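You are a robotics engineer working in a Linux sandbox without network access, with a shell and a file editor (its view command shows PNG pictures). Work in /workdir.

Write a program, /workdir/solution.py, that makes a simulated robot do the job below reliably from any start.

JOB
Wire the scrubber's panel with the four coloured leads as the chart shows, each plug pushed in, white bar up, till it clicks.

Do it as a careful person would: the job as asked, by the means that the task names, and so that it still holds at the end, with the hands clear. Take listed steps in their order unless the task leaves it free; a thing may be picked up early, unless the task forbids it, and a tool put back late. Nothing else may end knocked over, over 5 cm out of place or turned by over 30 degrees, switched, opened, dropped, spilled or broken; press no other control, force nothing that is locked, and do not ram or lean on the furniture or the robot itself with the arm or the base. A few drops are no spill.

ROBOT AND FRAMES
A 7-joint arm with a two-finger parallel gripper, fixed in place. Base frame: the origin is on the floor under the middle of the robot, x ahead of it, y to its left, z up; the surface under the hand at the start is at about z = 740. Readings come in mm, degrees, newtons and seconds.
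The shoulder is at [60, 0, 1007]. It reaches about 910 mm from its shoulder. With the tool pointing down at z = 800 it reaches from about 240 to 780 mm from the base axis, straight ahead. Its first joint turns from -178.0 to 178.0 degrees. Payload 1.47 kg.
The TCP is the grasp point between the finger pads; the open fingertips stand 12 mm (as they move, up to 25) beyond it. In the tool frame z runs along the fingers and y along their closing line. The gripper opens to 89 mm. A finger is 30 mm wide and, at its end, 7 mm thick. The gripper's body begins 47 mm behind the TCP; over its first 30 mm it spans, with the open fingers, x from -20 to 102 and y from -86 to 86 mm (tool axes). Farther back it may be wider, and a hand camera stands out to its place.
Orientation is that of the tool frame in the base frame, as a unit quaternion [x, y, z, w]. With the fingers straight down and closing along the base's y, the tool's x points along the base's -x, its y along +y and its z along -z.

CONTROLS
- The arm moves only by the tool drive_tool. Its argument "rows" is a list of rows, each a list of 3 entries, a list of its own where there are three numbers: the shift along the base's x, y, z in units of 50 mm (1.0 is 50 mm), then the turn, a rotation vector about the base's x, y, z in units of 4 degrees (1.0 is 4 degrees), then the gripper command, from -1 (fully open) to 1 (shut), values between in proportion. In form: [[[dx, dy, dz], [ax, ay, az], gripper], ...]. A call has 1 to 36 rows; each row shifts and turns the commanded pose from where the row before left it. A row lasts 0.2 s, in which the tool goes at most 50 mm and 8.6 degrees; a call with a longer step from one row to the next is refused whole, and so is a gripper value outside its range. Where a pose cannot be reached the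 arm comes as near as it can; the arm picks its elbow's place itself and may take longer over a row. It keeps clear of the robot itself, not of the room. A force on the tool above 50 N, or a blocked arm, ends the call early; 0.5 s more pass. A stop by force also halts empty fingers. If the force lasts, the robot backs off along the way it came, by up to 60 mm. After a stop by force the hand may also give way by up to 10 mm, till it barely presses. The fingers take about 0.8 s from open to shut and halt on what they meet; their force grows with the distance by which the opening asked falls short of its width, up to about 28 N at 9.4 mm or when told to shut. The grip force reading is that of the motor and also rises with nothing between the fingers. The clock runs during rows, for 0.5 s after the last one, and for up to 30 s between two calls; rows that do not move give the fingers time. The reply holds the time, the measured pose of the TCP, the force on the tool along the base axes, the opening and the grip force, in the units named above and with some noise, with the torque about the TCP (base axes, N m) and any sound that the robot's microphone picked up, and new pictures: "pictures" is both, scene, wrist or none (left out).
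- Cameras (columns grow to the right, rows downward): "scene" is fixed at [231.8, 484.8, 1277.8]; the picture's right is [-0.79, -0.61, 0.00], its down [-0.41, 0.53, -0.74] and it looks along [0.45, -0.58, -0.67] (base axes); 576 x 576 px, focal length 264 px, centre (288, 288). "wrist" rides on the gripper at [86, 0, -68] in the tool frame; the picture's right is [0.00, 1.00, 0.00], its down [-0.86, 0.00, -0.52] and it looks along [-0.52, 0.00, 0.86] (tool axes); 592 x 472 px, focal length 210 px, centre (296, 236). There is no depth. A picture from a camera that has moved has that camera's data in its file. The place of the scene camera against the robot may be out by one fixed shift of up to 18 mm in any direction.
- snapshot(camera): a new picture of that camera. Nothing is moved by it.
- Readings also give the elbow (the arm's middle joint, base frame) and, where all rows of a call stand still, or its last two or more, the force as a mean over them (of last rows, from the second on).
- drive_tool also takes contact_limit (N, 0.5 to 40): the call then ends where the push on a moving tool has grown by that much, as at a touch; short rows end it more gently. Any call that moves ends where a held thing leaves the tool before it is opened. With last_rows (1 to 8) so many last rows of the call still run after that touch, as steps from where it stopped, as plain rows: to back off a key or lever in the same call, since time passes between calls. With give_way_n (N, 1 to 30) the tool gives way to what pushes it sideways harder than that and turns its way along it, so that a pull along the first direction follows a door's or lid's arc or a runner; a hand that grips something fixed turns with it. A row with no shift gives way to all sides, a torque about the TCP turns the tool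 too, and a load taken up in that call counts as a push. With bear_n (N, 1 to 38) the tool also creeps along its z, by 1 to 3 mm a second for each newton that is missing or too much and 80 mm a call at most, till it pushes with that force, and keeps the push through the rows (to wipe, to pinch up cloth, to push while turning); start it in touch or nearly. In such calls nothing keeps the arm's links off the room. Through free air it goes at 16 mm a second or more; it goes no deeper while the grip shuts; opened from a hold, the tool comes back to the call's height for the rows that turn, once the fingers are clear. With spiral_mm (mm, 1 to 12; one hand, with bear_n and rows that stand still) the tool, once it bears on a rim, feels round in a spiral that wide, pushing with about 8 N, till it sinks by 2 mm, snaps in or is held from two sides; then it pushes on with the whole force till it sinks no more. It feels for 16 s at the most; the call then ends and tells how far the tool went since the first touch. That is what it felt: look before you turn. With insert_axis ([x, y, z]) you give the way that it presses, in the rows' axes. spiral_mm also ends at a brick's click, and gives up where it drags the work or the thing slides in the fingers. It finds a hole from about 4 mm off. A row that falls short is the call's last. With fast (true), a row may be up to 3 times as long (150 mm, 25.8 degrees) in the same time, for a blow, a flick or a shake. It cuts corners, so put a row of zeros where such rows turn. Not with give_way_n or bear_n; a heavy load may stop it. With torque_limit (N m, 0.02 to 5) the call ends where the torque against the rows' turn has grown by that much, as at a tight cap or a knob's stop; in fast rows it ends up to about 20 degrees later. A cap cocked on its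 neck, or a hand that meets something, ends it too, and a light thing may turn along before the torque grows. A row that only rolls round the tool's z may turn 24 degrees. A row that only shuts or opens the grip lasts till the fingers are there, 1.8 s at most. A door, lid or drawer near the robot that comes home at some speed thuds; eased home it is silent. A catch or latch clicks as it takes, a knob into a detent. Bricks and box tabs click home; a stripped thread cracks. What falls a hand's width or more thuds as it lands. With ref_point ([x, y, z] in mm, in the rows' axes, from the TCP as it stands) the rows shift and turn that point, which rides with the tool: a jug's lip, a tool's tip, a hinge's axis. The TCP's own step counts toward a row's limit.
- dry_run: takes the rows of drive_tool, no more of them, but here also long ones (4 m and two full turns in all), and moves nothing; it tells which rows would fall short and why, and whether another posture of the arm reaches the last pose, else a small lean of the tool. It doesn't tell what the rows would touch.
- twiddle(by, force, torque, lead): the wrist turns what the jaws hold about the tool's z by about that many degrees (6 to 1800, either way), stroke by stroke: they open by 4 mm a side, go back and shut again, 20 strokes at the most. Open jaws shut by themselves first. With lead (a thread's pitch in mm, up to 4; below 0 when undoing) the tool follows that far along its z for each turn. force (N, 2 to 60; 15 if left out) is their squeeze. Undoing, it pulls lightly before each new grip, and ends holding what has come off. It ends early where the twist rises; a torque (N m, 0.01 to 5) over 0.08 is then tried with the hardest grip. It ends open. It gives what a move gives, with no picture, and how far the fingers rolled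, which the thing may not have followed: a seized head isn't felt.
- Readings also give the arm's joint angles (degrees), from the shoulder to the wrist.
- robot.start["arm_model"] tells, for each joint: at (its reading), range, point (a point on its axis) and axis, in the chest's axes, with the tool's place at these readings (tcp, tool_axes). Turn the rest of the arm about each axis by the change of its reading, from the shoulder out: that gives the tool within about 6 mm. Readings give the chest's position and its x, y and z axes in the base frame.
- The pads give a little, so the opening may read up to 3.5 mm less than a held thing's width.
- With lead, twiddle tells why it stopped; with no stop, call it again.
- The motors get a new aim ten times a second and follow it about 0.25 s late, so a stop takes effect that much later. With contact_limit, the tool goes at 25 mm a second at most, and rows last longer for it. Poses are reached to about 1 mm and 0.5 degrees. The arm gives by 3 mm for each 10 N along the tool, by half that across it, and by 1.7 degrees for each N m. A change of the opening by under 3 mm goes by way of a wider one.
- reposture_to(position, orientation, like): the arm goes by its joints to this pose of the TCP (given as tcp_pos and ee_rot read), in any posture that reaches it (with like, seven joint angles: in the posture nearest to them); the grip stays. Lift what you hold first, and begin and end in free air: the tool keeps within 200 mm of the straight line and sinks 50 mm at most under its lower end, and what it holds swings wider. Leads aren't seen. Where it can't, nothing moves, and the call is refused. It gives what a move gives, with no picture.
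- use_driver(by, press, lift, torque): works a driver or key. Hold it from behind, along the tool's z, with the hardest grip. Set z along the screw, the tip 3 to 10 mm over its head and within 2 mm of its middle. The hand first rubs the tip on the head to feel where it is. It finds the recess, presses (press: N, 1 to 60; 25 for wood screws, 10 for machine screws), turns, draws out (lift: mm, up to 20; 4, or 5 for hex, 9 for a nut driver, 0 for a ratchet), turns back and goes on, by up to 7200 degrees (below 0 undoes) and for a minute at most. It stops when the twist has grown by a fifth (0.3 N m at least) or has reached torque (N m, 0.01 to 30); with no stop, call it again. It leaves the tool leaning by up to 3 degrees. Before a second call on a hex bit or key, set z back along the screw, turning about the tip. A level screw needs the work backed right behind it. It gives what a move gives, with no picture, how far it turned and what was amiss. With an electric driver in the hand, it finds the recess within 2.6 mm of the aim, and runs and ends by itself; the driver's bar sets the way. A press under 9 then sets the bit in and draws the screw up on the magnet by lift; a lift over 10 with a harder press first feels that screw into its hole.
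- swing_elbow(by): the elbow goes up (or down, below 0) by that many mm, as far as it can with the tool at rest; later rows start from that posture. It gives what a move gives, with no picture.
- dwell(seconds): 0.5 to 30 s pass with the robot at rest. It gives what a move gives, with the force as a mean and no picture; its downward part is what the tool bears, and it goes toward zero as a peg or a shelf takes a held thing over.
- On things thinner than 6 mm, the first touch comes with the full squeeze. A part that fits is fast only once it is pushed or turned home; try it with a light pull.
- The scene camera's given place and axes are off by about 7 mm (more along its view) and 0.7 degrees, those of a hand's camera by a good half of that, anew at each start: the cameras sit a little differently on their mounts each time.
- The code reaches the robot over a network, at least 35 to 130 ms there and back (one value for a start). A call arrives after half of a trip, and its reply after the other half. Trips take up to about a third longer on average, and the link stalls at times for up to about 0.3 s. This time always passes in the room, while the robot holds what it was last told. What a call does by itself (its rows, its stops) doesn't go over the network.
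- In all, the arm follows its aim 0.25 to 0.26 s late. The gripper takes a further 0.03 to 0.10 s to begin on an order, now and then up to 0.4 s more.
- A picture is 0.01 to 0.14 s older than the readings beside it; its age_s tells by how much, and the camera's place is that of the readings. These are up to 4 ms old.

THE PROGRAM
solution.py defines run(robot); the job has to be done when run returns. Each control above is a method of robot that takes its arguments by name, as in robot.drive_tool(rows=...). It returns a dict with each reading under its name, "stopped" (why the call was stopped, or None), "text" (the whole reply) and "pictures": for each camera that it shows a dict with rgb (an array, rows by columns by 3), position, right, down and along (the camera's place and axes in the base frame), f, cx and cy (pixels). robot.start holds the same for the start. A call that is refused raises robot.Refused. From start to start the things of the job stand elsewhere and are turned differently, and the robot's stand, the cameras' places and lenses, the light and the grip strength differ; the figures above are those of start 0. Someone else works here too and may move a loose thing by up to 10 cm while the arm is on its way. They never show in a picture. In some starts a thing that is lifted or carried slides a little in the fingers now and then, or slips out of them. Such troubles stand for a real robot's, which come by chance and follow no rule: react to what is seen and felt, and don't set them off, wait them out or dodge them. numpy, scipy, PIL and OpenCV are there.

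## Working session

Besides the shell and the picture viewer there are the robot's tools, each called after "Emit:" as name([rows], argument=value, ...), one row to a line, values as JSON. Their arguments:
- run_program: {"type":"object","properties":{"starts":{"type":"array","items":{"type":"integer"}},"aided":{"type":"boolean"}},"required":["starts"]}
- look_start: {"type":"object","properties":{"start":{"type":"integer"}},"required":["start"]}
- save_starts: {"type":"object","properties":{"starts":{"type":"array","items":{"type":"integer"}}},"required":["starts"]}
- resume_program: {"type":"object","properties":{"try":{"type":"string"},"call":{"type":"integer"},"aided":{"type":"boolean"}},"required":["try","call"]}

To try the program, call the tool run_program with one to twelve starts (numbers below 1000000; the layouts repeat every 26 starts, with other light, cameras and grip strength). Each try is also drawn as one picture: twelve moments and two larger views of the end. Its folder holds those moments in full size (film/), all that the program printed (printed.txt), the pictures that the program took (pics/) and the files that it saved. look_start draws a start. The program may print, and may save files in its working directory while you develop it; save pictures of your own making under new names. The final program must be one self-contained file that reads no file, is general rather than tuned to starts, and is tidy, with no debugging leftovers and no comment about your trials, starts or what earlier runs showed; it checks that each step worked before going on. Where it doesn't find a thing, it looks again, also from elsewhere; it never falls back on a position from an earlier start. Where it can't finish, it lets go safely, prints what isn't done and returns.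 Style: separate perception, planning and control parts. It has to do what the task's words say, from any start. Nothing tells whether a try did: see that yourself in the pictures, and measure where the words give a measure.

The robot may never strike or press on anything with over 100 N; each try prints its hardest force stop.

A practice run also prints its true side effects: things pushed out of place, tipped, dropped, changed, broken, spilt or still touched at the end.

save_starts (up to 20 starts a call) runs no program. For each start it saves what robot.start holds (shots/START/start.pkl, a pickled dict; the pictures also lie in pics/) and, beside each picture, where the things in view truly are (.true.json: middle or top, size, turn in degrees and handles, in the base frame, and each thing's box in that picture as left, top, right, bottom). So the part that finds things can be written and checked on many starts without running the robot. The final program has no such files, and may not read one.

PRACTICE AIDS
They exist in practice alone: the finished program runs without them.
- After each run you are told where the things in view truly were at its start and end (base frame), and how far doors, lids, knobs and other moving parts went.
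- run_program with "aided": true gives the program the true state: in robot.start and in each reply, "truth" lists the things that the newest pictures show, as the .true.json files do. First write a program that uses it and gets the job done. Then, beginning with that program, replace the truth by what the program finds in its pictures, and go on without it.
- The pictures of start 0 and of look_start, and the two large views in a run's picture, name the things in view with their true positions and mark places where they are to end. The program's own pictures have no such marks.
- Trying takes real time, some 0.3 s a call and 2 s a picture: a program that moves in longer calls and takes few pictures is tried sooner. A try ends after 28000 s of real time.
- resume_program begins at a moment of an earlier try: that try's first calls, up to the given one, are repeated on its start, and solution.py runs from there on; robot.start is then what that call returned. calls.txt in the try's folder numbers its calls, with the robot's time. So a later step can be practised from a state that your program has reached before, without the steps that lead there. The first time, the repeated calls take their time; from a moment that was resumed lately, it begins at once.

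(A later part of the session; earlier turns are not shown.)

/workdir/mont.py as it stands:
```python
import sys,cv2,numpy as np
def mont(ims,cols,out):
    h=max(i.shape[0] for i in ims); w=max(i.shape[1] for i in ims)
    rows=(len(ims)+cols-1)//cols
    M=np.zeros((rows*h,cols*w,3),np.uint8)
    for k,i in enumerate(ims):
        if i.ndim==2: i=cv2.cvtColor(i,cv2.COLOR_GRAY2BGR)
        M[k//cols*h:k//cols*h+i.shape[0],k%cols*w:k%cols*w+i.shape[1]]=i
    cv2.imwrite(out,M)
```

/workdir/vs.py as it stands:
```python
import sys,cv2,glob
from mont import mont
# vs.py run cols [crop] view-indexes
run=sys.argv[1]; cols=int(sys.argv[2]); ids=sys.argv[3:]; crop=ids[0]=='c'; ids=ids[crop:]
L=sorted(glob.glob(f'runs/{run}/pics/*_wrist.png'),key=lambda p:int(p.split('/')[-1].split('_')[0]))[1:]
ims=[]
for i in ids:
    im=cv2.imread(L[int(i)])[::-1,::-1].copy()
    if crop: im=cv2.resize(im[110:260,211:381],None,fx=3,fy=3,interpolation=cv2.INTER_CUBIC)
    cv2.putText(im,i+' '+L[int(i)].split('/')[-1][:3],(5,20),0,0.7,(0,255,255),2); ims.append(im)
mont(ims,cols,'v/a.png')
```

```bash
cd /workdir; for s in 15 16 17 18 19 20 23 25 29 33 40; do echo -n "$s: "; awk '/^STEP press/{s=$6} /pressed short/{printf "%s:%s ", s, $4}' runs/016_start$s/log.txt | cut -c1-200; echo -n "    ins: ";  awk '/^STEP insert/{s=$6} /pushed/{gsub(/\[/," "); printf "%s:%s ", s, $2}' runs/016_start$s/log.txt; echo; done; grep -A7 "^STEP press" runs/016_start40/log.txt | cut -c1-170 | head -60
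```

```text
15: 0:1.1 1:1.8 2:1.7 3:1.4 4:1.8 5:1.8 6:2.1 7:1.9 
    ins: 3:-1. 5:-0.6 2:-0.7 4:-1.2 1:-0.6 0:-1.1 7:-1.2 6:-0.9 
16: 0:-0.6 1:-0.6 2:-0.6 3:-0.9 4:-1.0 5:-0.7 6:-1.1 7:-1.1 0:-0.5 1:-0.7 2:-0.7 3:-1.1 4:-1.0 5:-1.0 6:-1.1 7:-1.0 0:-0.5 1:-0.7 3:-0.4 4:-1.0 5:-1.2 6:-1.2 7:-1.0 0:-0.5 1:-0.6 4:-0.8 5:-0.8 6:-0.2 7:-0
    ins: 7:-0.5 3:-1.6 2:-1.4 4:-1.2 1:-0.7 6:-1.1 0:-0.5 5:-0.7 
17: 0:0.8 1:1.2 2:0.6 3:1.4 4:1.3 5:1.3 6:1.8 7:1.1 2:0.9 7:1.4 
    ins: 5:-1. 3:-0.7 4:-1. 1:-0.8 2:-0.5 7:-1.3 0:-1.7 6:-0.9 
18: 0:2.1 1:2.0 2:1.7 3:1.3 4:1.3 5:0.9 6:0.5 7:0.2 5:1.2 6:0.9 7:0.2 7:0.7 
    ins: 5:-1.5 3:-1.4 4:-0.7 1:-1.3 0:-2.4 2:-1.4 6:-1.2 7:-0.9 
19: 0:0.9 1:0.8 2:0.7 3:1.3 4:1.5 5:1.6 6:1.7 7:1.4 2:1.0 
    ins: 3:-1.4 2:-1.4 5:-0.2 4:-0.3 0:-1. 7:-0.5 1:-0.8 6:-0.8 
20: 0:-0.5 1:-0.6 2:-0.8 3:-0.8 4:-0.5 5:-0.9 6:-0.6 7:-0.5 2:-0.8 3:-0.5 5:-0.9 6:-0.6 7:-0.6 2:-0.8 5:-0.6 2:-0.6 5:-0.8 
    ins: 3:-0.7 4:-0.8 1:-0.1 0:-1.2 5:-1.2 2:-1.2 7:-0.9 6:-1.3 
23: 7:-1.2 6:-0.8 5:-0.4 4:-0.2 3:0.2 2:0.6 1:0.2 0:1.0 7:-0.9 6:-0.8 5:-0.0 1:0.3 7:-0.9 6:-0.7 1:0.7 7:-1.0 6:-0.6 
    ins: 0:-2.1 3:-1.1 2:-1.2 6:-1.5 7:-0.9 5:-0.7 4:-1.4 1:-1. 
25: 2:0.8 0:-1.2 1:-1.4 2:0.4 3:-0.9 4:-0.9 5:-0.7 6:-0.7 7:-0.6 0:-1.4 1:-1.6 4:-0.9 7:-0.9 0:-1.0 1:-1.3 4:-0.7 7:-0.5 0:-0.9 1:-1.4 4:-0.9 7:-0.3 
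    ins: 0:-0.5 1:-0.3 3:-0.1 7:-0.6 2:-0.9 5:-0.9 6:-0.6 4:-1.2 
29: 0:1.3 1:1.1 2:1.5 3:1.1 4:1.4 5:2.0 6:1.6 7:1.6 
    ins: 0:-1.9 4:-1.4 3:-2.5 7:-1.8 2:-2.5 5:-1.1 1:-1. 6:-1.6 
33: 0:0.7 1:0.4 2:1.0 3:0.8 4:1.1 5:0.3 6:0.7 7:0.7 5:0.2 6:0.7 5:0.7 6:0.5 6:0.5 
    ins: 0:-0.8 5:-1.1 4:-0.2 1:-0.8 3:-1.5 2:-1.1 6:-1.8 7:-0.9 
40: 0:1.4 1:1.9 2:1.6 3:2.0 4:2.5 5:1.7 6:1.2 7:1.3 6:0.9 6:1.2 6:1.8 
    ins: 3:-2.1 7:-2.2 2:-2.9 4:-1.4 1:-1.6 6:-1.2 0:-2. 5:-2.3 
STEP press red boot -> 0 side 1 gap 13.0 cost 0.4/0.4 hand [-52. 290.  61.] [ 0. -4.  0.] to [-43. 290.  61.] t 950.6
   down [-0.   0.2 -0.6]
      t 966.7  heard None stop stopped in row 22: the force on the tool changed by as much as was asked; the commanded po [-1.1, -1.1, 0.9]
   pressed short by 1.4 [-107, -34, 117, 126, 46, 44, 159]
STEP press blue boot -> 1 side 1 gap 13.0 cost 0.4/0.4 hand [-52. 190.  61.] [ 0. -4.  0.] to [-43. 190.  61.] t 969.2
   down [-1.  -0.3  1.3]
      t 980.2  heard None stop stopped in row 19: the force on the tool changed by as much as was asked; the commanded po [-2.9, 1.0, 1.4]
   pressed short by 1.9 [-116, -34, 114, 128, 48, 44, 145]
STEP press yellow boot -> 2 side 1 gap 13.0 cost 0.4/0.4 hand [-52.  75.  61.] [ 0. -4.  0.] to [-43.  75.  61.] t 982.5
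   down [-0.2  0.7  1.3]
      t 994.3  heard None stop stopped in row 21: the force on the tool changed by as much as was asked; the commanded po [-2.1, 1.5, -0.5]
   pressed short by 1.6 [-135, -35, 118, 124, 46, 45, 133]
STEP press red boot -> 3 side 1 gap 13.0 cost 0.4/0.4 hand [-52.  25.  61.] [ 0. -4.  0.] to [-43.  25.  61.] t 996.6
   wind wrist 1 was 1 [-126, -29, 108, 127, 41, 48, 136]
   down [-0.8 -1.8  0.5]
      t 1012.6  heard None stop stopped in row 20: the force on the tool changed by as much as was asked; the commanded po [-2.3, 0.7, -0.5]
   pressed short by 2.0 [-28, 19, 7, 124, -2, 34, 160]
STEP press blue boot -> 4 side 1 gap 13.0 cost 0.4/0.4 hand [-52. -25.  61.] [ 0. -4.  0.] to [-43. -25.  61.] t 1014.9
   down [ 0.5 -1.2  0. ]
      t 1026.3  heard None stop stopped in row 21: the force on the tool changed by as much as was asked; the commanded po [-1.5, 0.9, 1.1]
   pressed short by 2.5 [-30, 22, 5, 119, 0, 36, 154]
STEP press green boot -> 5 side 1 gap 13.0 cost 0.4/0.4 hand [-52. -75.  61.] [ 0. -4.  0.] to [-43. -75.  61.] t 1028.8
   down [ 0.4 -0.2 -0.9]
      t 1039.2  heard None stop stopped in row 20: the force on the tool changed by as much as was asked; the commanded po [-2.6, -0.1, 2.3]
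   pressed short by 1.7 [-34, 26, 3, 113, 1, 38, 148]
STEP press yellow boot -> 6 side 1 gap 13.0 cost 1.0/1.0 hand [ -52. -190.   61.] [ 0. -4.  0.] to [ -43. -190.   61.] t 1041.5
   down [-0.9 -0.6  1.5]
   pressed short by 1.2 [-40, 37, 0, 94, 3, 47, 138]
Setback with a yellow plug: the plug is not home
STEP press green boot -> 7 side 1 gap 13.0 cost 0.4/0.4 hand [ -52. -290.   61.] [ 0. -4.  0.] to [ -43. -290.   61.] t 1054.7
   down [-0.8  0.5  0.6]
      t 1065.4  heard None stop stopped in row 22: the force on the tool changed by as much as was asked; the commanded po [-2.2, 0.5, 1.4]
   pressed short by 1.3 [-46, 51, -2, 69, 5, 57, 131]
      socket 0 [-1.4  0.1 -0. ] 1.4 match 0.9 2
      socket 1 [-1.3 -0.2 -0.1] 2.9 match 0.9 1
      socket 2 [-1.6 -0.4  0. ] 0.2 match 0.89 2
      socket 3 [-1.5  0.2  0.1] 1.7 match 0.92 2
--
STEP press yellow boot -> 6 side 1 gap 13.0 cost 1.0/5.0 hand [ -54. -190.   62.] [  0. -10.   0.] to [ -45. -190.   62.] t 1082.9
   down [-1.   1.2  1.5]
   pressed short by 0.9 [3, 53, -58, 96, 61, 59, 104]
Setback with a yellow plug: the plug is not home
      socket 0 [-1.3  0.1 -0.1] 1.3 match 0.9 2
      socket 1 [-1.4 -0.2  0. ] 3.0 match 0.9 1
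      socket 2 [-1.6 -0.3 -0. ] -0.2 match 0.89 2
      socket 3 [-1.5  0.3 -0.2] 2.0 match 0.93 2
--
STEP press yellow boot -> 6 side 1 gap 13.0 cost 2.1/10.1 hand [ -56. -190.   63.] [  0. -16.   0.] to [ -47. -190.   63.] t 1117.0
   down [ 0.  -1.2  0.2]
   pressed short by 1.2 [2, 49, -56, 101, 66, 54, 98]
Setback with a yellow plug: the plug is not home
      socket 0 [-1.1 -0.  -0. ] 1.5 match 0.91 2
      socket 1 [-1.  -0.2 -0.1] 2.7 match 0.9 1
      socket 2 [-1.1 -0.3 -0.1] -0.1 match 0.9 2
      socket 3 [-1.4  0.3 -0.2] 1.9 match 0.93 2
--
STEP press yellow boot -> 6 side 1 gap 13.0 cost 2.7/14.7 hand [ -58. -190.   64.] [  0. -22.   0.] to [ -49. -190.   64.] t 1150.6
   down [-1.3  0.6  1.2]
      t 1168.5  heard None stop stopped in row 21: the force on the tool changed by as much as was asked; the commanded po [-2.3, -0.7, 0.8]
   pressed short by 1.8 [0, 45, -52, 105, 72, 49, 90]
```

```bash
cd /workdir && grep -v "socket . \[" runs/016_start22/log.txt | cut -c1-150 | grep -v "heard snap\|touched\| at \[\|   down\|pushed\|wind wr\|close\|in hand\|heard None\|  gap" | awk '/^SURVEY 8 /{exit} 1' | tail -n +5 | grep "STEP\|SURVEY\|green\|heard"
```

```text
SURVEY 0 views 6 to 11 t 63.3 seated [] home []
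   plug green [ -88.  -146.6    8.5] yaw 4.7 pitch 0.0 roll 0.0 match 0.84
   plug green [-97.2 -58.    8.5] yaw 2.6 pitch 0.0 roll 0.0 match 0.84
      option green 5 regret 0.0 cover 0.0 burden 0.0 0.0
      option green 7 regret 2.2 cover 0.0 burden 0.0 0.5
STEP insert green body -> 5 side -1 gap 36.0 cost 0.0/0.0 hand [-103.  -58.   27.] [3. 0. 0.] to [-39. -75.  59.] t 63.3
SURVEY 1 views 14 to 18 t 136.1 seated [5] home []
   plug green [ -87.7 -146.8    8.2] yaw 4.0 pitch 0.0 roll 0.0 match 0.88
      option green 7 regret 2.3 cover 0.0 burden 0.0 0.5
STEP insert red body -> 3 side -1 gap 36.0 cost 0.0/0.0 hand [-73.  12.  26.] [24.  0.  0.] to [-38.  25.  59.] t 136.1
SURVEY 2 views 21 to 25 t 198.5 seated [3, 5] home []
   plug green [ -87.6 -146.6    8. ] yaw 4.2 pitch 0.0 roll 0.0 match 0.88
      option green 7 regret 2.3 cover 0.0 burden 0.0 0.5
STEP insert blue body -> 4 side -1 gap 36.0 cost 0.0/0.0 hand [-87. 188.  27.] [-2.  0.  0.] to [-38. -25.  59.] t 198.5
SURVEY 3 views 28 to 32 t 262.2 seated [3, 4, 5] home []
   plug green [ -87.6 -146.8    7.8] yaw 4.1 pitch 0.0 roll 0.0 match 0.87
      option green 7 regret 2.3 cover 0.0 burden 0.0 0.5
STEP insert blue body -> 1 side 1 gap 36.0 cost 0.0/0.5 hand [-97. 217.  26.] [52.  0.  0.] to [-38. 190.  59.] t 262.2
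SURVEY 4 views 35 to 39 t 339.9 seated [1, 3, 4, 5] home []
   plug green [ -87.7 -147.     8. ] yaw 4.1 pitch 0.0 roll 0.0 match 0.87
      option green 7 regret 2.2 cover 0.0 burden 0.0 0.0
STEP insert yellow body -> 2 side 1 gap 36.0 cost 0.0/0.0 hand [ -58. -196.   26.] [7. 0. 0.] to [-38.  75.  59.] t 339.9
SURVEY 5 views 42 to 46 t 417.4 seated [1, 2, 3, 4, 5] home []
   plug green [ -81.2 -149.8    7.9] yaw -14.8 pitch 0.0 roll 0.0 match 0.89
      option green 7 regret 0.0 cover 0.0 burden 0.0 3.8
STEP insert red body -> 0 side -1 gap 36.0 cost 0.0/0.5 hand [-114.  108.   26.] [19.  0.  0.] to [-38. 290.  59.] t 417.4
SURVEY 6 views 49 to 51 t 487.5 seated [0, 1, 2, 3, 4, 5] home []
   plug green [ -80.7 -149.7    7.5] yaw -14.9 pitch 0.0 roll 0.0 match 0.90
      option green 7 regret 0.0 cover 0.0 burden 0.0 10.5
STEP insert yellow body -> 6 side -1 gap 36.0 cost 0.1/6.3 hand [ -81. -197.   26.] [-55.   0.   0.] to [ -38. -190.   58.] t 487.5
SURVEY 7 views 54 to 56 t 531.9 seated [0, 1, 2, 3, 4, 5, 6] home []
   plug green [ -80.1 -150.7    8.2] yaw -12.9 pitch 0.0 roll 0.0 match 0.89
      option green 7 regret 0.0 cover 20.4 burden 0.0 60.4
      remedy green 7 ('drag', 'cable', 21.1)
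STEP drag green cable -> None side -1 gap 22.0 cost 5.0/22.6 hand [-177. -124.   25.] [-18.   0.   0.] to [-277.  -92.   26.] t 531.9
```

```bash
cd /workdir && grep -v "socket . \[" runs/016_start22/log.txt | cut -c1-150 | tail -22; python3 vs.py 016_start22 3 54 55 56 57 58 59
```

```text
   pushed [-0.3  0.3 -0.6] snap 1 [-21, 51, 57, 99, -51, 53, -170]
SURVEY 7 views 54 to 56 t 531.9 seated [0, 1, 2, 3, 4, 5, 6] home []
   plug green [ -80.1 -150.7    8.2] yaw -12.9 pitch 0.0 roll 0.0 match 0.89
      option green 7 regret 0.0 cover 20.4 burden 0.0 60.4
      remedy green 7 ('drag', 'cable', 21.1)
STEP drag green cable -> None side -1 gap 22.0 cost 5.0/22.6 hand [-177. -124.   25.] [-18.   0.   0.] to [-277.  -92.   26.] t 531.9
   down [-0.5 -1.   1.1]
   gap 4.2 21.8 held [100.5   0.  -18.5] [-40, 34, 65, 134, -51, 41, -144]
SURVEY 8 views 57 to 59 t 566.7 seated [0, 1, 2, 3, 4, 5, 6] home []
SURVEY 9 views 60 to 66 t 589.2 seated [0, 1, 2, 3, 4, 5, 6] home []
SURVEY 10 views 67 to 73 t 618.9 seated [0, 1, 2, 3, 4, 5, 6] home []
SURVEY 11 views 74 to 81 t 649.1 seated [0, 1, 2, 3, 4, 5, 6] home []
SURVEY 12 views 82 to 89 t 677.6 seated [0, 1, 2, 3, 4, 5, 6] home []
SURVEY 13 views 90 to 97 t 708.4 seated [0, 1, 2, 3, 4, 5, 6] home []
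Not done: the plug in socket PUMP was not felt to be home.
Not done: the plug in socket VALVE was not felt to be home.
Not done: the plug in socket 1 was not felt to be home.
Not done: the plug in socket 2 was not felt to be home.
Not done: the plug in socket 3 was not felt to be home.
Not done: the plug in socket 4 was not felt to be home.
Not done: the plug in socket FLOAT was not felt to be home.
Not done: there is no plug in socket HOURS.
```

View /workdir/v/a.png

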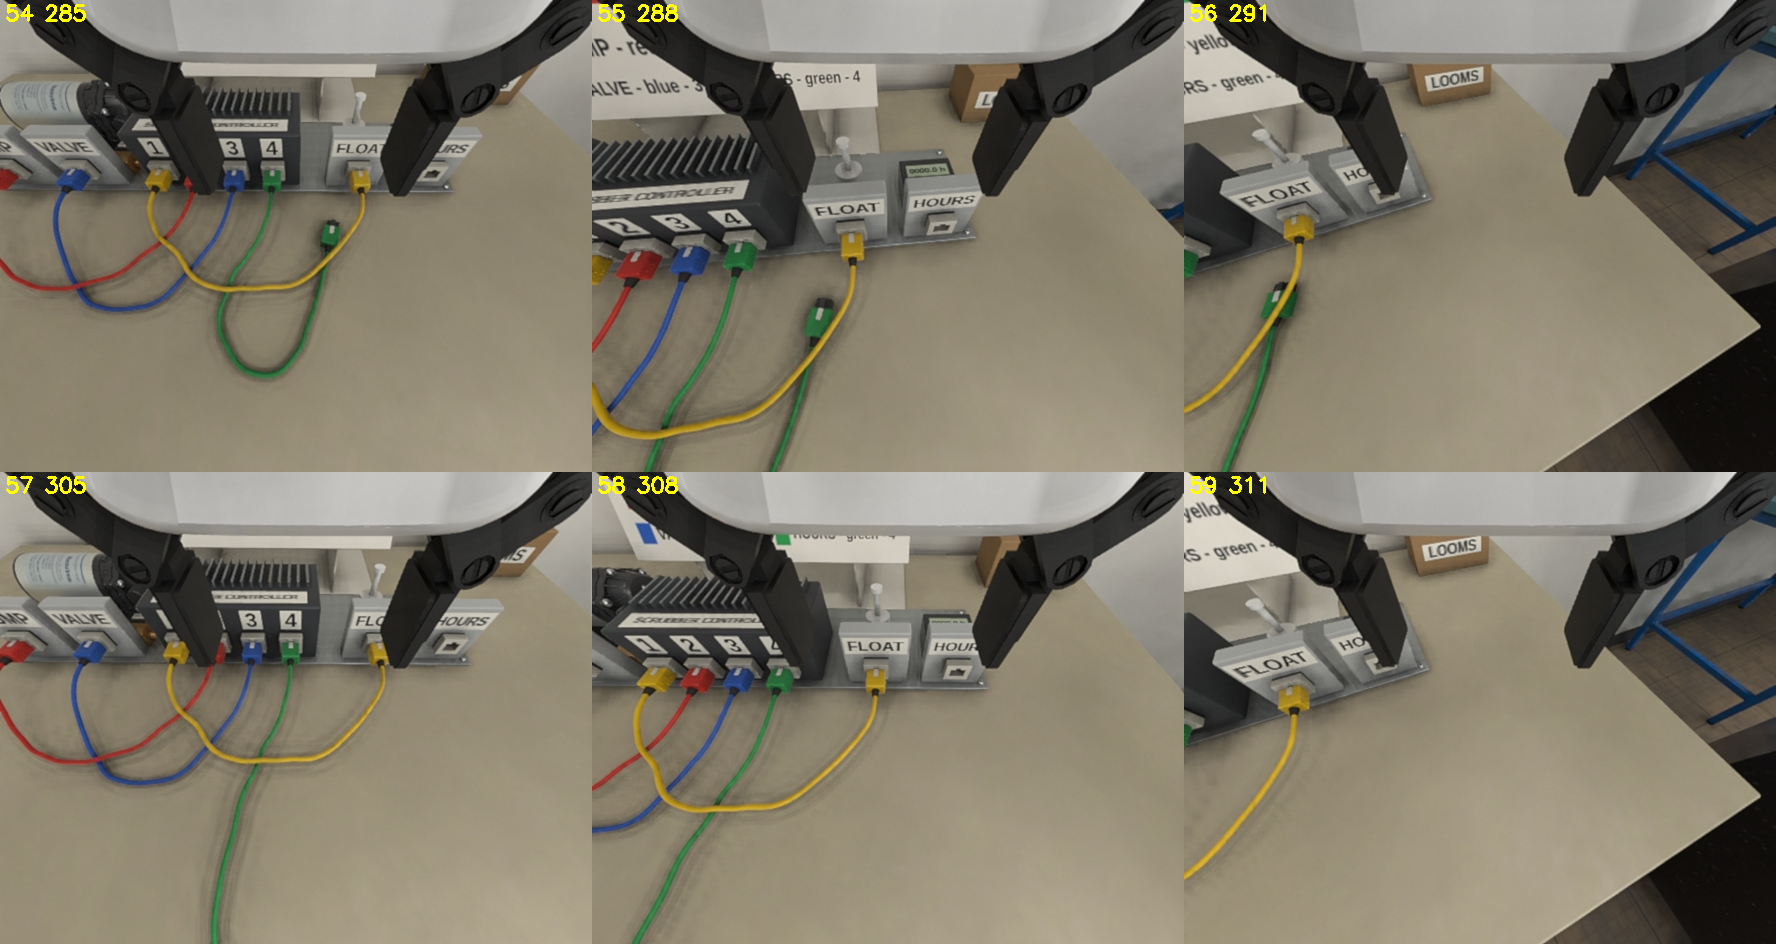

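View /workdir/runs/016_start22/film.png

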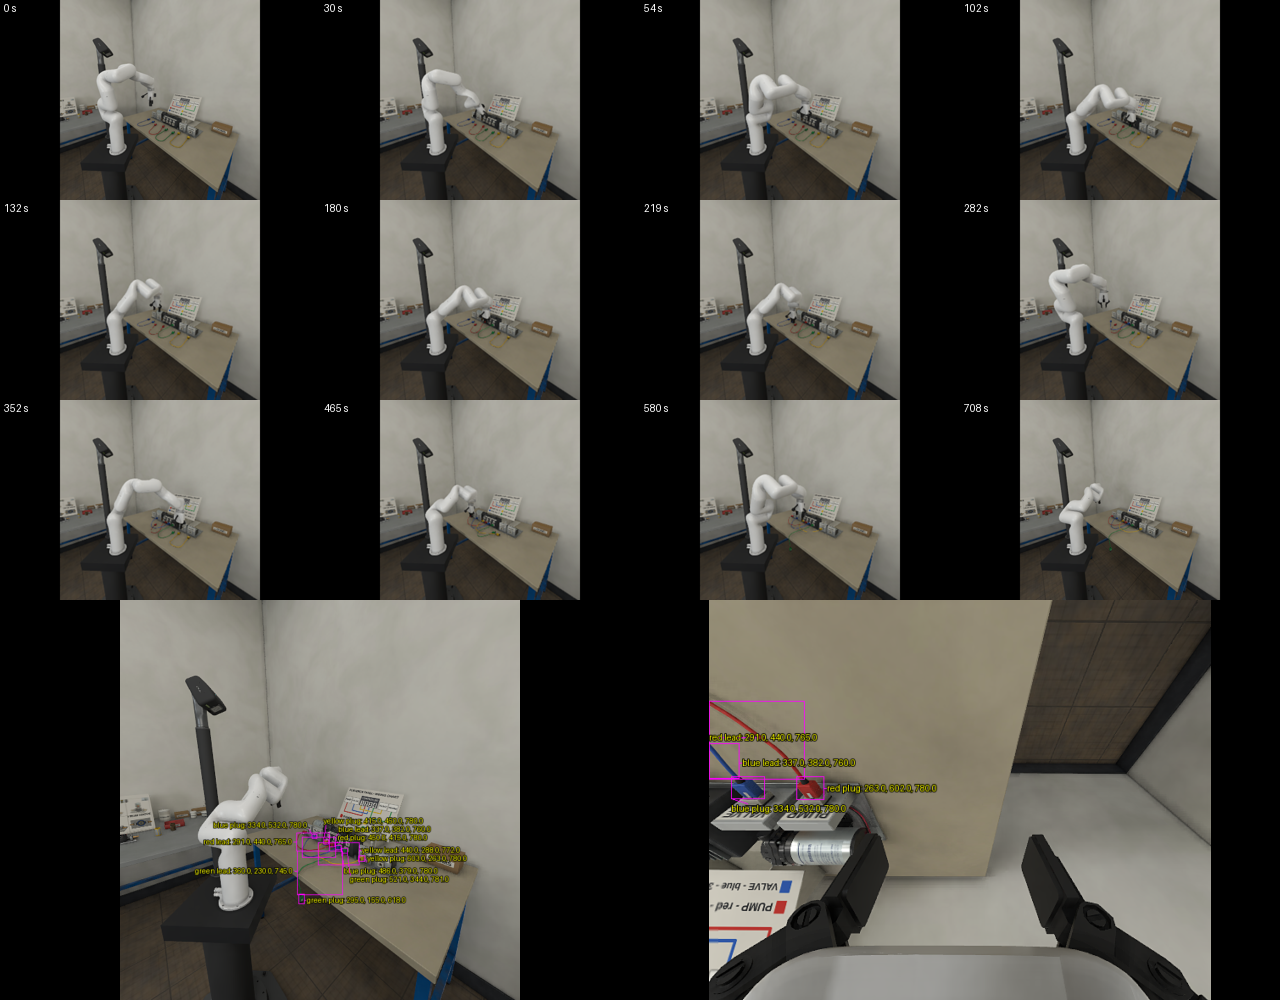

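```bash
cd /workdir && ls && wc -l src/*.py && cat build.sh && cat src/a_model.py
```

```text
ba.py
base.py
build.sh
cal0.npy
ch1.py
ch2.py
ch3.py
ch4.py
ch5.py
ch6.py
crop.py
cs.py
exp.sh
f0.txt
f1.txt
fake.py
flat.py
inhand.py
lay.py
lays.py
lg.sh
log.txt
main.py
mont.py
off.py
ortho.py
panels.pkl
pics
pts0.npy
rect.py
rect2.py
rect3.py
rect4.py
refind.py
rs.sh
runs
sheet.py
shots
solution.py
src
src_v1
src_v2
src_v3
start0
sub.py
t1.py
t2.py
t3.py
t4.py
tools.py
v
vs.py
x1.py
x2.py
x3.py
  123 src/a_model.py
  253 src/b_perception.py
  453 src/c_plugs.py
  508 src/d_planning.py
  463 src/e_control.py
   69 src/z_dev.py
 1869 total
cd /workdir; cat src/*.py > main.py
"""Wires the scrubber's panel as its chart shows.

The file has four parts: the shapes of the things, perception, planning and control.
Lengths are in mm, angles in degrees, and a pose is a 4 x 4 matrix.

Panel frame: the origin is on the table under the middle of the sockets' fronts; x points into
the sockets, y to the left, z up.
Plug frame: the origin is the plug's middle; x points along its nose, z to its white bar.
"""
import copy
import functools
import itertools
from dataclasses import dataclass, replace

import cv2
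import numpy as np
from scipy import ndimage
from scipy.optimize import least_squares
from scipy.spatial.transform import Rotation

# ======================================================================================
# Shapes
# ======================================================================================

TABLE_Z = 740.0
SHOULDER = np.array([60.0, 0.0, 1007.0])

SOCKET_NAMES = ("PUMP", "VALVE", "1", "2", "3", "4", "FLOAT", "HOURS")
SOCKET_Y = (290.0, 190.0, 75.0, 25.0, -25.0, -75.0, -190.0, -290.0)
SOCKET_Z = 40.0
LABEL_X = 14.0
TABLE_FRONT, TABLE_HALF_WIDTH = -300.0, 615.0

# The leads' colours, as red, green and blue relative to the table's colour.
COLOURS = {
    "red": np.array([1.10, 0.37, 0.39]),
    "yellow": np.array([1.30, 1.15, 0.38]),
    "green": np.array([0.35, 0.90, 0.59]),
    "blue": np.array([0.33, 0.55, 1.20]),
}

# A plug's body has a nose in front, and behind it a boot from which the cable comes.
PLUG_TIP, PLUG_FRONT, PLUG_BACK, PLUG_TAIL = 23.0, 12.0, -14.0, -23.0
PLUG_HALF_WIDTH, PLUG_HALF_HEIGHT = 10.5, 8.0
CABLE_LENGTH = 390.0

FULL_GAP = 89.0
FINGER_HALF_WIDTH, FINGER_THICKNESS, FINGER_LENGTH = 15.0, 7.0, 25.0


def pose(position=(0, 0, 0), yaw=0.0, pitch=0.0, roll=0.0):
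    """A pose whose x axis is turned left by yaw and raised by pitch, then rolled about itself."""
    matrix = np.eye(4)
    matrix[:3, :3] = Rotation.from_euler("ZYX", [yaw, -pitch, roll], degrees=True).as_matrix()
    matrix[:3, 3] = position
    return matrix


def nudge(step):
    """The pose for a shift (first three numbers) and a rotation vector (last three)."""
    matrix = np.eye(4)
    matrix[:3, :3] = cv2.Rodrigues(np.radians(np.asarray(step[3:6], float)))[0]
    matrix[:3, 3] = step[:3]
    return matrix


def shifted(frame, shift):
    moved = frame.copy()
    moved[:3, 3] += shift
    return moved


def inverse(frame):
    return np.linalg.inv(frame)


def transform(frame, points):
    return np.asarray(points, float) @ frame[:3, :3].T + frame[:3, 3]


def heading(frame):
    return np.degrees(np.arctan2(frame[1, 0], frame[0, 0]))


def direction(yaw):
    yaw = np.radians(yaw)
    return np.stack([np.cos(yaw), np.sin(yaw), np.zeros_like(yaw)], axis=-1)


def distance(one, other):
    return float(np.linalg.norm(one[:3, 3] - other[:3, 3]))


def wrap(angle):
    return (angle + 180.0) % 360.0 - 180.0


def corners(xs, ys, zs):
    return np.array(list(itertools.product(xs, ys, zs)), float)


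def socket_pose(socket):
    """The pose of a plug that is home in this socket."""
    return pose([-PLUG_FRONT, SOCKET_Y[socket], SOCKET_Z])


# The hand frame is the tool frame turned over: its origin is the TCP, x points away from the
# camera and z from the fingertips up to the wrist. A level hand has its fingers straight down.
TOOL_IN_HAND = np.diag([-1.0, 1.0, -1.0, 1.0])
CAMERA_IN_HAND = np.array([-86.0, 0.0, 68.0])


def finger_boxes(gap):
    """Boxes (x, y and z ranges, hand frame) around both fingers: tips, shanks and knuckles."""
    tip = -np.interp(gap, [22, 40, 65, FULL_GAP], [FINGER_LENGTH, 23.8, 19.5, 12.0])
    inner = gap / 2
    left = [
        ((-15, 15), (inner, inner + FINGER_THICKNESS), (tip, tip + 16)),
        ((-15, 15), (inner, inner + 14), (tip + 16, tip + 38)),
        ((-18, 18), (inner, inner + 24), (tip + 38, tip + 54)),
        ((-20, 20), (min(inner, 15), min(inner + 42, 86)), (tip + 54, tip + 66)),
    ]
    return left + [(xs, (-ys[1], -ys[0]), zs) for xs, ys, zs in left]
```

```bash
cd /workdir && cat src/b_perception.py
```

```text
# ======================================================================================
# Perception
# ======================================================================================

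class View:
    """A picture of the hand's camera, with the camera's pose in some frame."""

    def __init__(self, picture, gap):
        axes = np.stack([picture["right"], picture["down"], picture["along"]], axis=1)
        left, _, right = np.linalg.svd(axes)
        self.reported = np.eye(4)
        self.reported[:3, :3], self.reported[:3, 3] = left @ right, picture["position"]
        self.camera = self.reported
        self.focal = float(picture["f"])
        self.centre = np.array([picture["cx"], picture["cy"]]) - 0.5
        self.rgb = np.asarray(picture["rgb"], np.float32)
        self.grey = self.rgb.mean(axis=2)
        self.free = self._beside_hand(gap)
        self.tint = self.leads = None

    def _beside_hand(self, gap):
        """Marks the pixels that the hand itself does not cover."""
        hand = pose(CAMERA_IN_HAND) @ np.array(
            [[0, 0.857, 0.515, 0], [1, 0, 0, 0], [0, 0.515, -0.857, 0], [0, 0, 0, 1]])
        covered = np.zeros(self.grey.shape, np.uint8)
        for box in finger_boxes(gap) + [((-20, 20), (-86, 86), (42, 60))]:
            outline = self.project(corners(*box), hand).astype(np.int32)
            cv2.fillConvexPoly(covered, cv2.convexHull(outline), 1)
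        covered[int(self.centre[1] + 0.75 * self.focal):] = 1
        return cv2.dilate(covered, np.ones((17, 17), np.uint8)) == 0

    def project(self, points, camera=None):
        camera = self.camera if camera is None else camera
        local = (points - camera[:3, 3]) @ camera[:3, :3]
        return local[..., :2] / np.maximum(local[..., 2:], 1e-3) * self.focal + self.centre

    def read(self, image, pixels):
        """The image's values at these pixels (a 2-D grid of them); zero outside the picture."""
        pixels = np.clip(pixels, -9, 9999).astype(np.float32)
        return cv2.remap(image.astype(np.float32), pixels, None, cv2.INTER_LINEAR)

    def sees(self, pixels):
        return self.read(self.free, pixels) > 0.99

    def without(self, solids):
        """The same view with these convex solids, each given by its corners, left out."""
        view, free = copy.copy(self), self.free.astype(np.uint8)
        for solid in solids:
            cv2.fillConvexPoly(free, cv2.convexHull(np.clip(self.project(solid), -999, 1999).astype(np.int32)), 0)
        view.free = free > 0
        return view

    def sort_colours(self, table_colour):
        """Sets the picture relative to the table's colour and marks each lead's pixels."""
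        self.tint = self.rgb / table_colour.astype(np.float32)
        smooth = cv2.GaussianBlur(self.tint, (0, 0), 0.7)
        level = smooth.mean(axis=2)
        chroma = smooth - level[..., None]
        strength = np.linalg.norm(chroma, axis=2) + 1e-6
        self.leads = {}
        for name, colour in COLOURS.items():
            hue = colour - colour.mean()
            likeness = chroma @ (hue / np.linalg.norm(hue)).astype(np.float32) / strength
            vivid = strength > 0.5 * np.linalg.norm(hue) / colour.mean() * level
            self.leads[name] = (likeness > 0.94) & vivid & (strength > 0.11)


def plane_grid(xs, ys, z):
    """Points of a level plane, as rows (x) by columns (y) by 3."""
    x, y = np.meshgrid(xs, ys, indexing="ij")
    return np.stack([x, y, np.full_like(x, z)], axis=-1)


# ---- The panel -----------------------------------------------------------------------

def panel_pattern():
    """Points of the panel (x, y, z) that look light (+1) or dark (-1)."""
    points = []
    for y in SOCKET_Y:
        points += [(7, y - 6, 52, 1), (7, y + 6, 52, 1), (0, y, 41, -1), (0, y, 30, 1)]
        if abs(y) < 100:
            points += [(LABEL_X, y + side, z, 1) for side in (-9, 9) for z in (63, 77)]
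        else:
            points += [(LABEL_X, y + side, 77, 0.5) for side in (-25, 0, 25)]
    points += [(LABEL_X, y, z, -1) for y in range(-100, 101, 50) for z in (30, 52, 63, 77)]
    for y in range(-80, 81, 32):
        points += [(27, y, 88, 1), (42, y, 88, 1), (16, y, 88, -1), (55, y, 88, -1)]
    return np.array(points, float)


def search_panel(view, step=4.0, span=620.0):
    """Tries all places and turns around the camera. Returns the panel's rough pose and a score."""
    pattern = panel_pattern()
    border = int(320 / step)
    xs, ys = (view.reported[axis, 3] + np.arange(-span - 320, span + 320, step) for axis in (0, 1))
    shade = np.log(cv2.GaussianBlur(view.grey, (0, 0), 0.8) + 15)
    shade -= shade.mean()
    planes = {}
    for z in set(pattern[:, 2]):
        pixels = view.project(plane_grid(xs, ys, TABLE_Z + z), view.reported)
        seen = view.sees(pixels).astype(np.float32)
        value = view.read(shade, pixels) * seen
        planes[z] = (seen, value, value * value)
    rows, columns = len(xs) - 2 * border, len(ys) - 2 * border
    bearing = np.degrees(np.arctan2(view.reported[1, 2], view.reported[0, 2]))
    best = (-1.0, np.eye(4))
    for yaw in bearing + np.arange(-75, 76, 3):
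        offsets = np.round(transform(pose(yaw=yaw), pattern[:, :3]) / step).astype(int) + border
        sums = {sign: np.zeros((3, rows, columns), np.float32) for sign in set(pattern[:, 3])}
        for (row, column, _), (_, _, z, sign) in zip(offsets, pattern):
            for total, plane in zip(sums[sign], planes[z]):
                total += plane[row:row + rows, column:column + columns]
        count, value, square = sum(sums.values())
        signs, product, _ = sum(sign * total for sign, total in sums.items())
        sign_square = sum(sign * sign * total[0] for sign, total in sums.items())
        count = count + 1e-3
        spread = (square - value ** 2 / count + 0.04 * count) * (sign_square - signs ** 2 / count)
        score = (product - signs * value / count) / np.sqrt(np.maximum(spread, 1e-3))
        score *= np.sqrt(count / len(pattern))
        row, column = np.unravel_index(score.argmax(), score.shape)
        if score[row, column] > best[0]:
            best = (score[row, column], pose([xs[row + border], ys[column + border], TABLE_Z], yaw))
    return best[1], float(best[0])


def panel_edges():
    """Points on the rims of the labels and sockets, each with the way to its lighter side."""
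    edges = []

    def rim(x, y, z, half_width, half_height, inward, across, upward):
        for side in (-1, 1):
            edges.extend((x, y + side * half_width, z + up, 0, -side * inward, 0) for up in upward)
            edges.extend((x, y + over, z + side * half_height, 0, 0, -side * inward) for over in across)

    for y in SOCKET_Y:
        if abs(y) < 100:
            rim(LABEL_X, y, 70, 13, 13, 1, (-8, -3, 3, 8), (-8, -3, 3, 8))
        else:
            rim(LABEL_X, y, 70, 37, 12, 1, (-30, -15, 0, 15, 30), ())
        rim(0, y, SOCKET_Z, 9, 6, -1, (-6, 6), (-3, 0, 3))
        edges.extend((0, y + over, SOCKET_Z - 12, 0, 0, 1) for over in (-9, 0, 9))
    edges = np.array(edges, float)
    return edges[:, :3], edges[:, 3:]


def match_edges(view, camera, reach):
    """Seeks each of the panel's edges within reach (mm) of where this camera pose puts it."""
    points, lighter = panel_edges()
    pixels = view.project(points, camera)
    along = view.project(points + np.cross(lighter, [1, 0, 0]), camera) - pixels
    along /= np.linalg.norm(along, axis=1, keepdims=True) + 1e-9
    normal = along[:, ::-1] * [1, -1]
    scale = ((view.project(points + lighter, camera) - pixels) * normal).sum(axis=1)
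    normal *= np.sign(scale)[:, None]
    offsets = np.arange(-10, 10.1, 0.25)
    line = pixels[:, None] + offsets[None, :, None] * normal[:, None]
    smooth = cv2.GaussianBlur(view.grey, (0, 0), 0.6)
    profile = sum(view.read(smooth, line + side * along[:, None]) for side in (-1, 0, 1)) / 3
    slope = np.zeros_like(profile)
    slope[:, 2:-2] = profile[:, 4:] - profile[:, :-4]
    near = np.abs(offsets) <= np.clip(reach * np.abs(scale), 1.5, 8)[:, None]
    peak = np.where(near, slope, -999).argmax(axis=1)
    before, top, after = (slope[np.arange(len(peak)), peak + k] for k in (-1, 0, 1))
    found = offsets[peak] + 0.125 * (before - after) / np.minimum(before - 2 * top + after, -1e-3)
    tried = view.sees(pixels[None])[0] & (np.abs(scale) > 0.35)
    good = tried & (top > 5) & (top >= before) & (top >= after)
    return points[good], (pixels + found[:, None] * normal)[good], normal[good], tried.sum()


@dataclass
class Calibration:
    panel: np.ndarray   # the panel's pose in the base frame
    mount: np.ndarray   # the camera's true pose relative to its reported one
    agreement: float    # the share of the panel's edges that lie where these two put them

    def camera(self, view):
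        return inverse(self.panel) @ view.reported @ self.mount


def fit_edges(views, panel):
    """Fits the panel's pose and the error of the camera's mount to the edges in these views."""
    def model(x):
        return Calibration(panel @ pose(x[:3], x[3]), nudge(x[4:10]), 0.0)

    def misfit(x, matches):
        fit = model(x)
        errors = [((view.project(points, fit.camera(view)) - pixels) * normal).sum(axis=1) + x[10]
                  for view, (points, pixels, normal, _) in zip(views, matches)]
        height = fit.panel[2, 3] - TABLE_Z
        return np.concatenate(errors + [x[4:7] / 12, x[7:10] / 1.2, [height / 5, x[10]]])

    x = np.zeros(11)
    for reach in (9, 7, 5, 3, 2, 2):
        matches = [match_edges(view, model(x).camera(view), reach) for view in views]
        result = least_squares(misfit, x, args=(matches,), loss="cauchy", f_scale=0.2 * reach)
        x = result.x
    fit = model(x)
    fit.agreement = (np.abs(result.fun[:-8]) < 0.6).sum() / max(sum(m[3] for m in matches), 60)
    return fit


def calibrate(views, panel):
    """The best fit from several starts around the panel's rough pose."""
    fits = []
    for x, yaw in ((0, 0), (-8, 0), (8, 0), (0, 2), (0, -2), (-16, 0), (16, 0)):
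        fits.append(fit_edges(views, panel @ pose([x, 0, 0], yaw)))
        if fits[-1].agreement > 0.9:
            break
    return max(fits, key=lambda fit: fit.agreement)


def table_colour(views):
    """The usual colour of the table in front of the panel."""
    grid = plane_grid(np.arange(-220.0, -40, 6), np.arange(-320.0, 320, 6), 0)
    samples = [view.read(view.rgb, view.project(grid))[view.sees(view.project(grid))] for view in views]
    return np.median(np.concatenate(samples), axis=0)


# ---- The chart -----------------------------------------------------------------------

def read_chart(view):
    """Returns the colour for each socket, or None.

    Under the chart's row of terminals eight coloured wires begin, in the order of the sockets.
    Many lines are drawn across the picture; those that cross just these eight have a vote.
    """
    names = list(COLOURS)
    smooth = cv2.GaussianBlur(view.tint, (0, 0), 0.6)
    chroma = smooth - smooth.mean(axis=2, keepdims=True)
    ys, slopes = np.arange(400.0, -400, -1), np.arange(-0.2, 0.21, 0.02)
    votes = {}
    for height, slope in itertools.product(np.arange(130.0, 340, 3), slopes):
        zs = height + slope * ys
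        line = np.stack([140 + 0.58 * zs, ys, zs], axis=-1)
        pixels = view.project(line[None])
        seen = view.sees(pixels)[0]
        if seen.sum() < 300:
            continue
        tint = view.read(chroma, pixels)[0][seen]
        tint -= np.median(tint, axis=0)
        inked = np.concatenate([[0], np.linalg.norm(tint, axis=1) > 0.22, [0]]).astype(int)
        runs = np.flatnonzero(np.diff(inked)).reshape(-1, 2)
        if len(runs) != 8 or np.diff(runs).max() > 20:
            continue
        hues = np.array([colour - colour.mean() for colour in COLOURS.values()])
        hues /= np.linalg.norm(hues, axis=1, keepdims=True)
        order = tuple(names[(hues @ tint[a:b].mean(axis=0)).argmax()] for a, b in runs)
        if sorted(order[2:6]) == sorted(order[:2] + order[6:]) == sorted(names):
            votes[order] = votes.get(order, 0) + 1
    winner = max(votes, key=votes.get, default=None)
    return winner if winner and votes[winner] >= max(4, 0.9 * sum(votes.values())) else None
```

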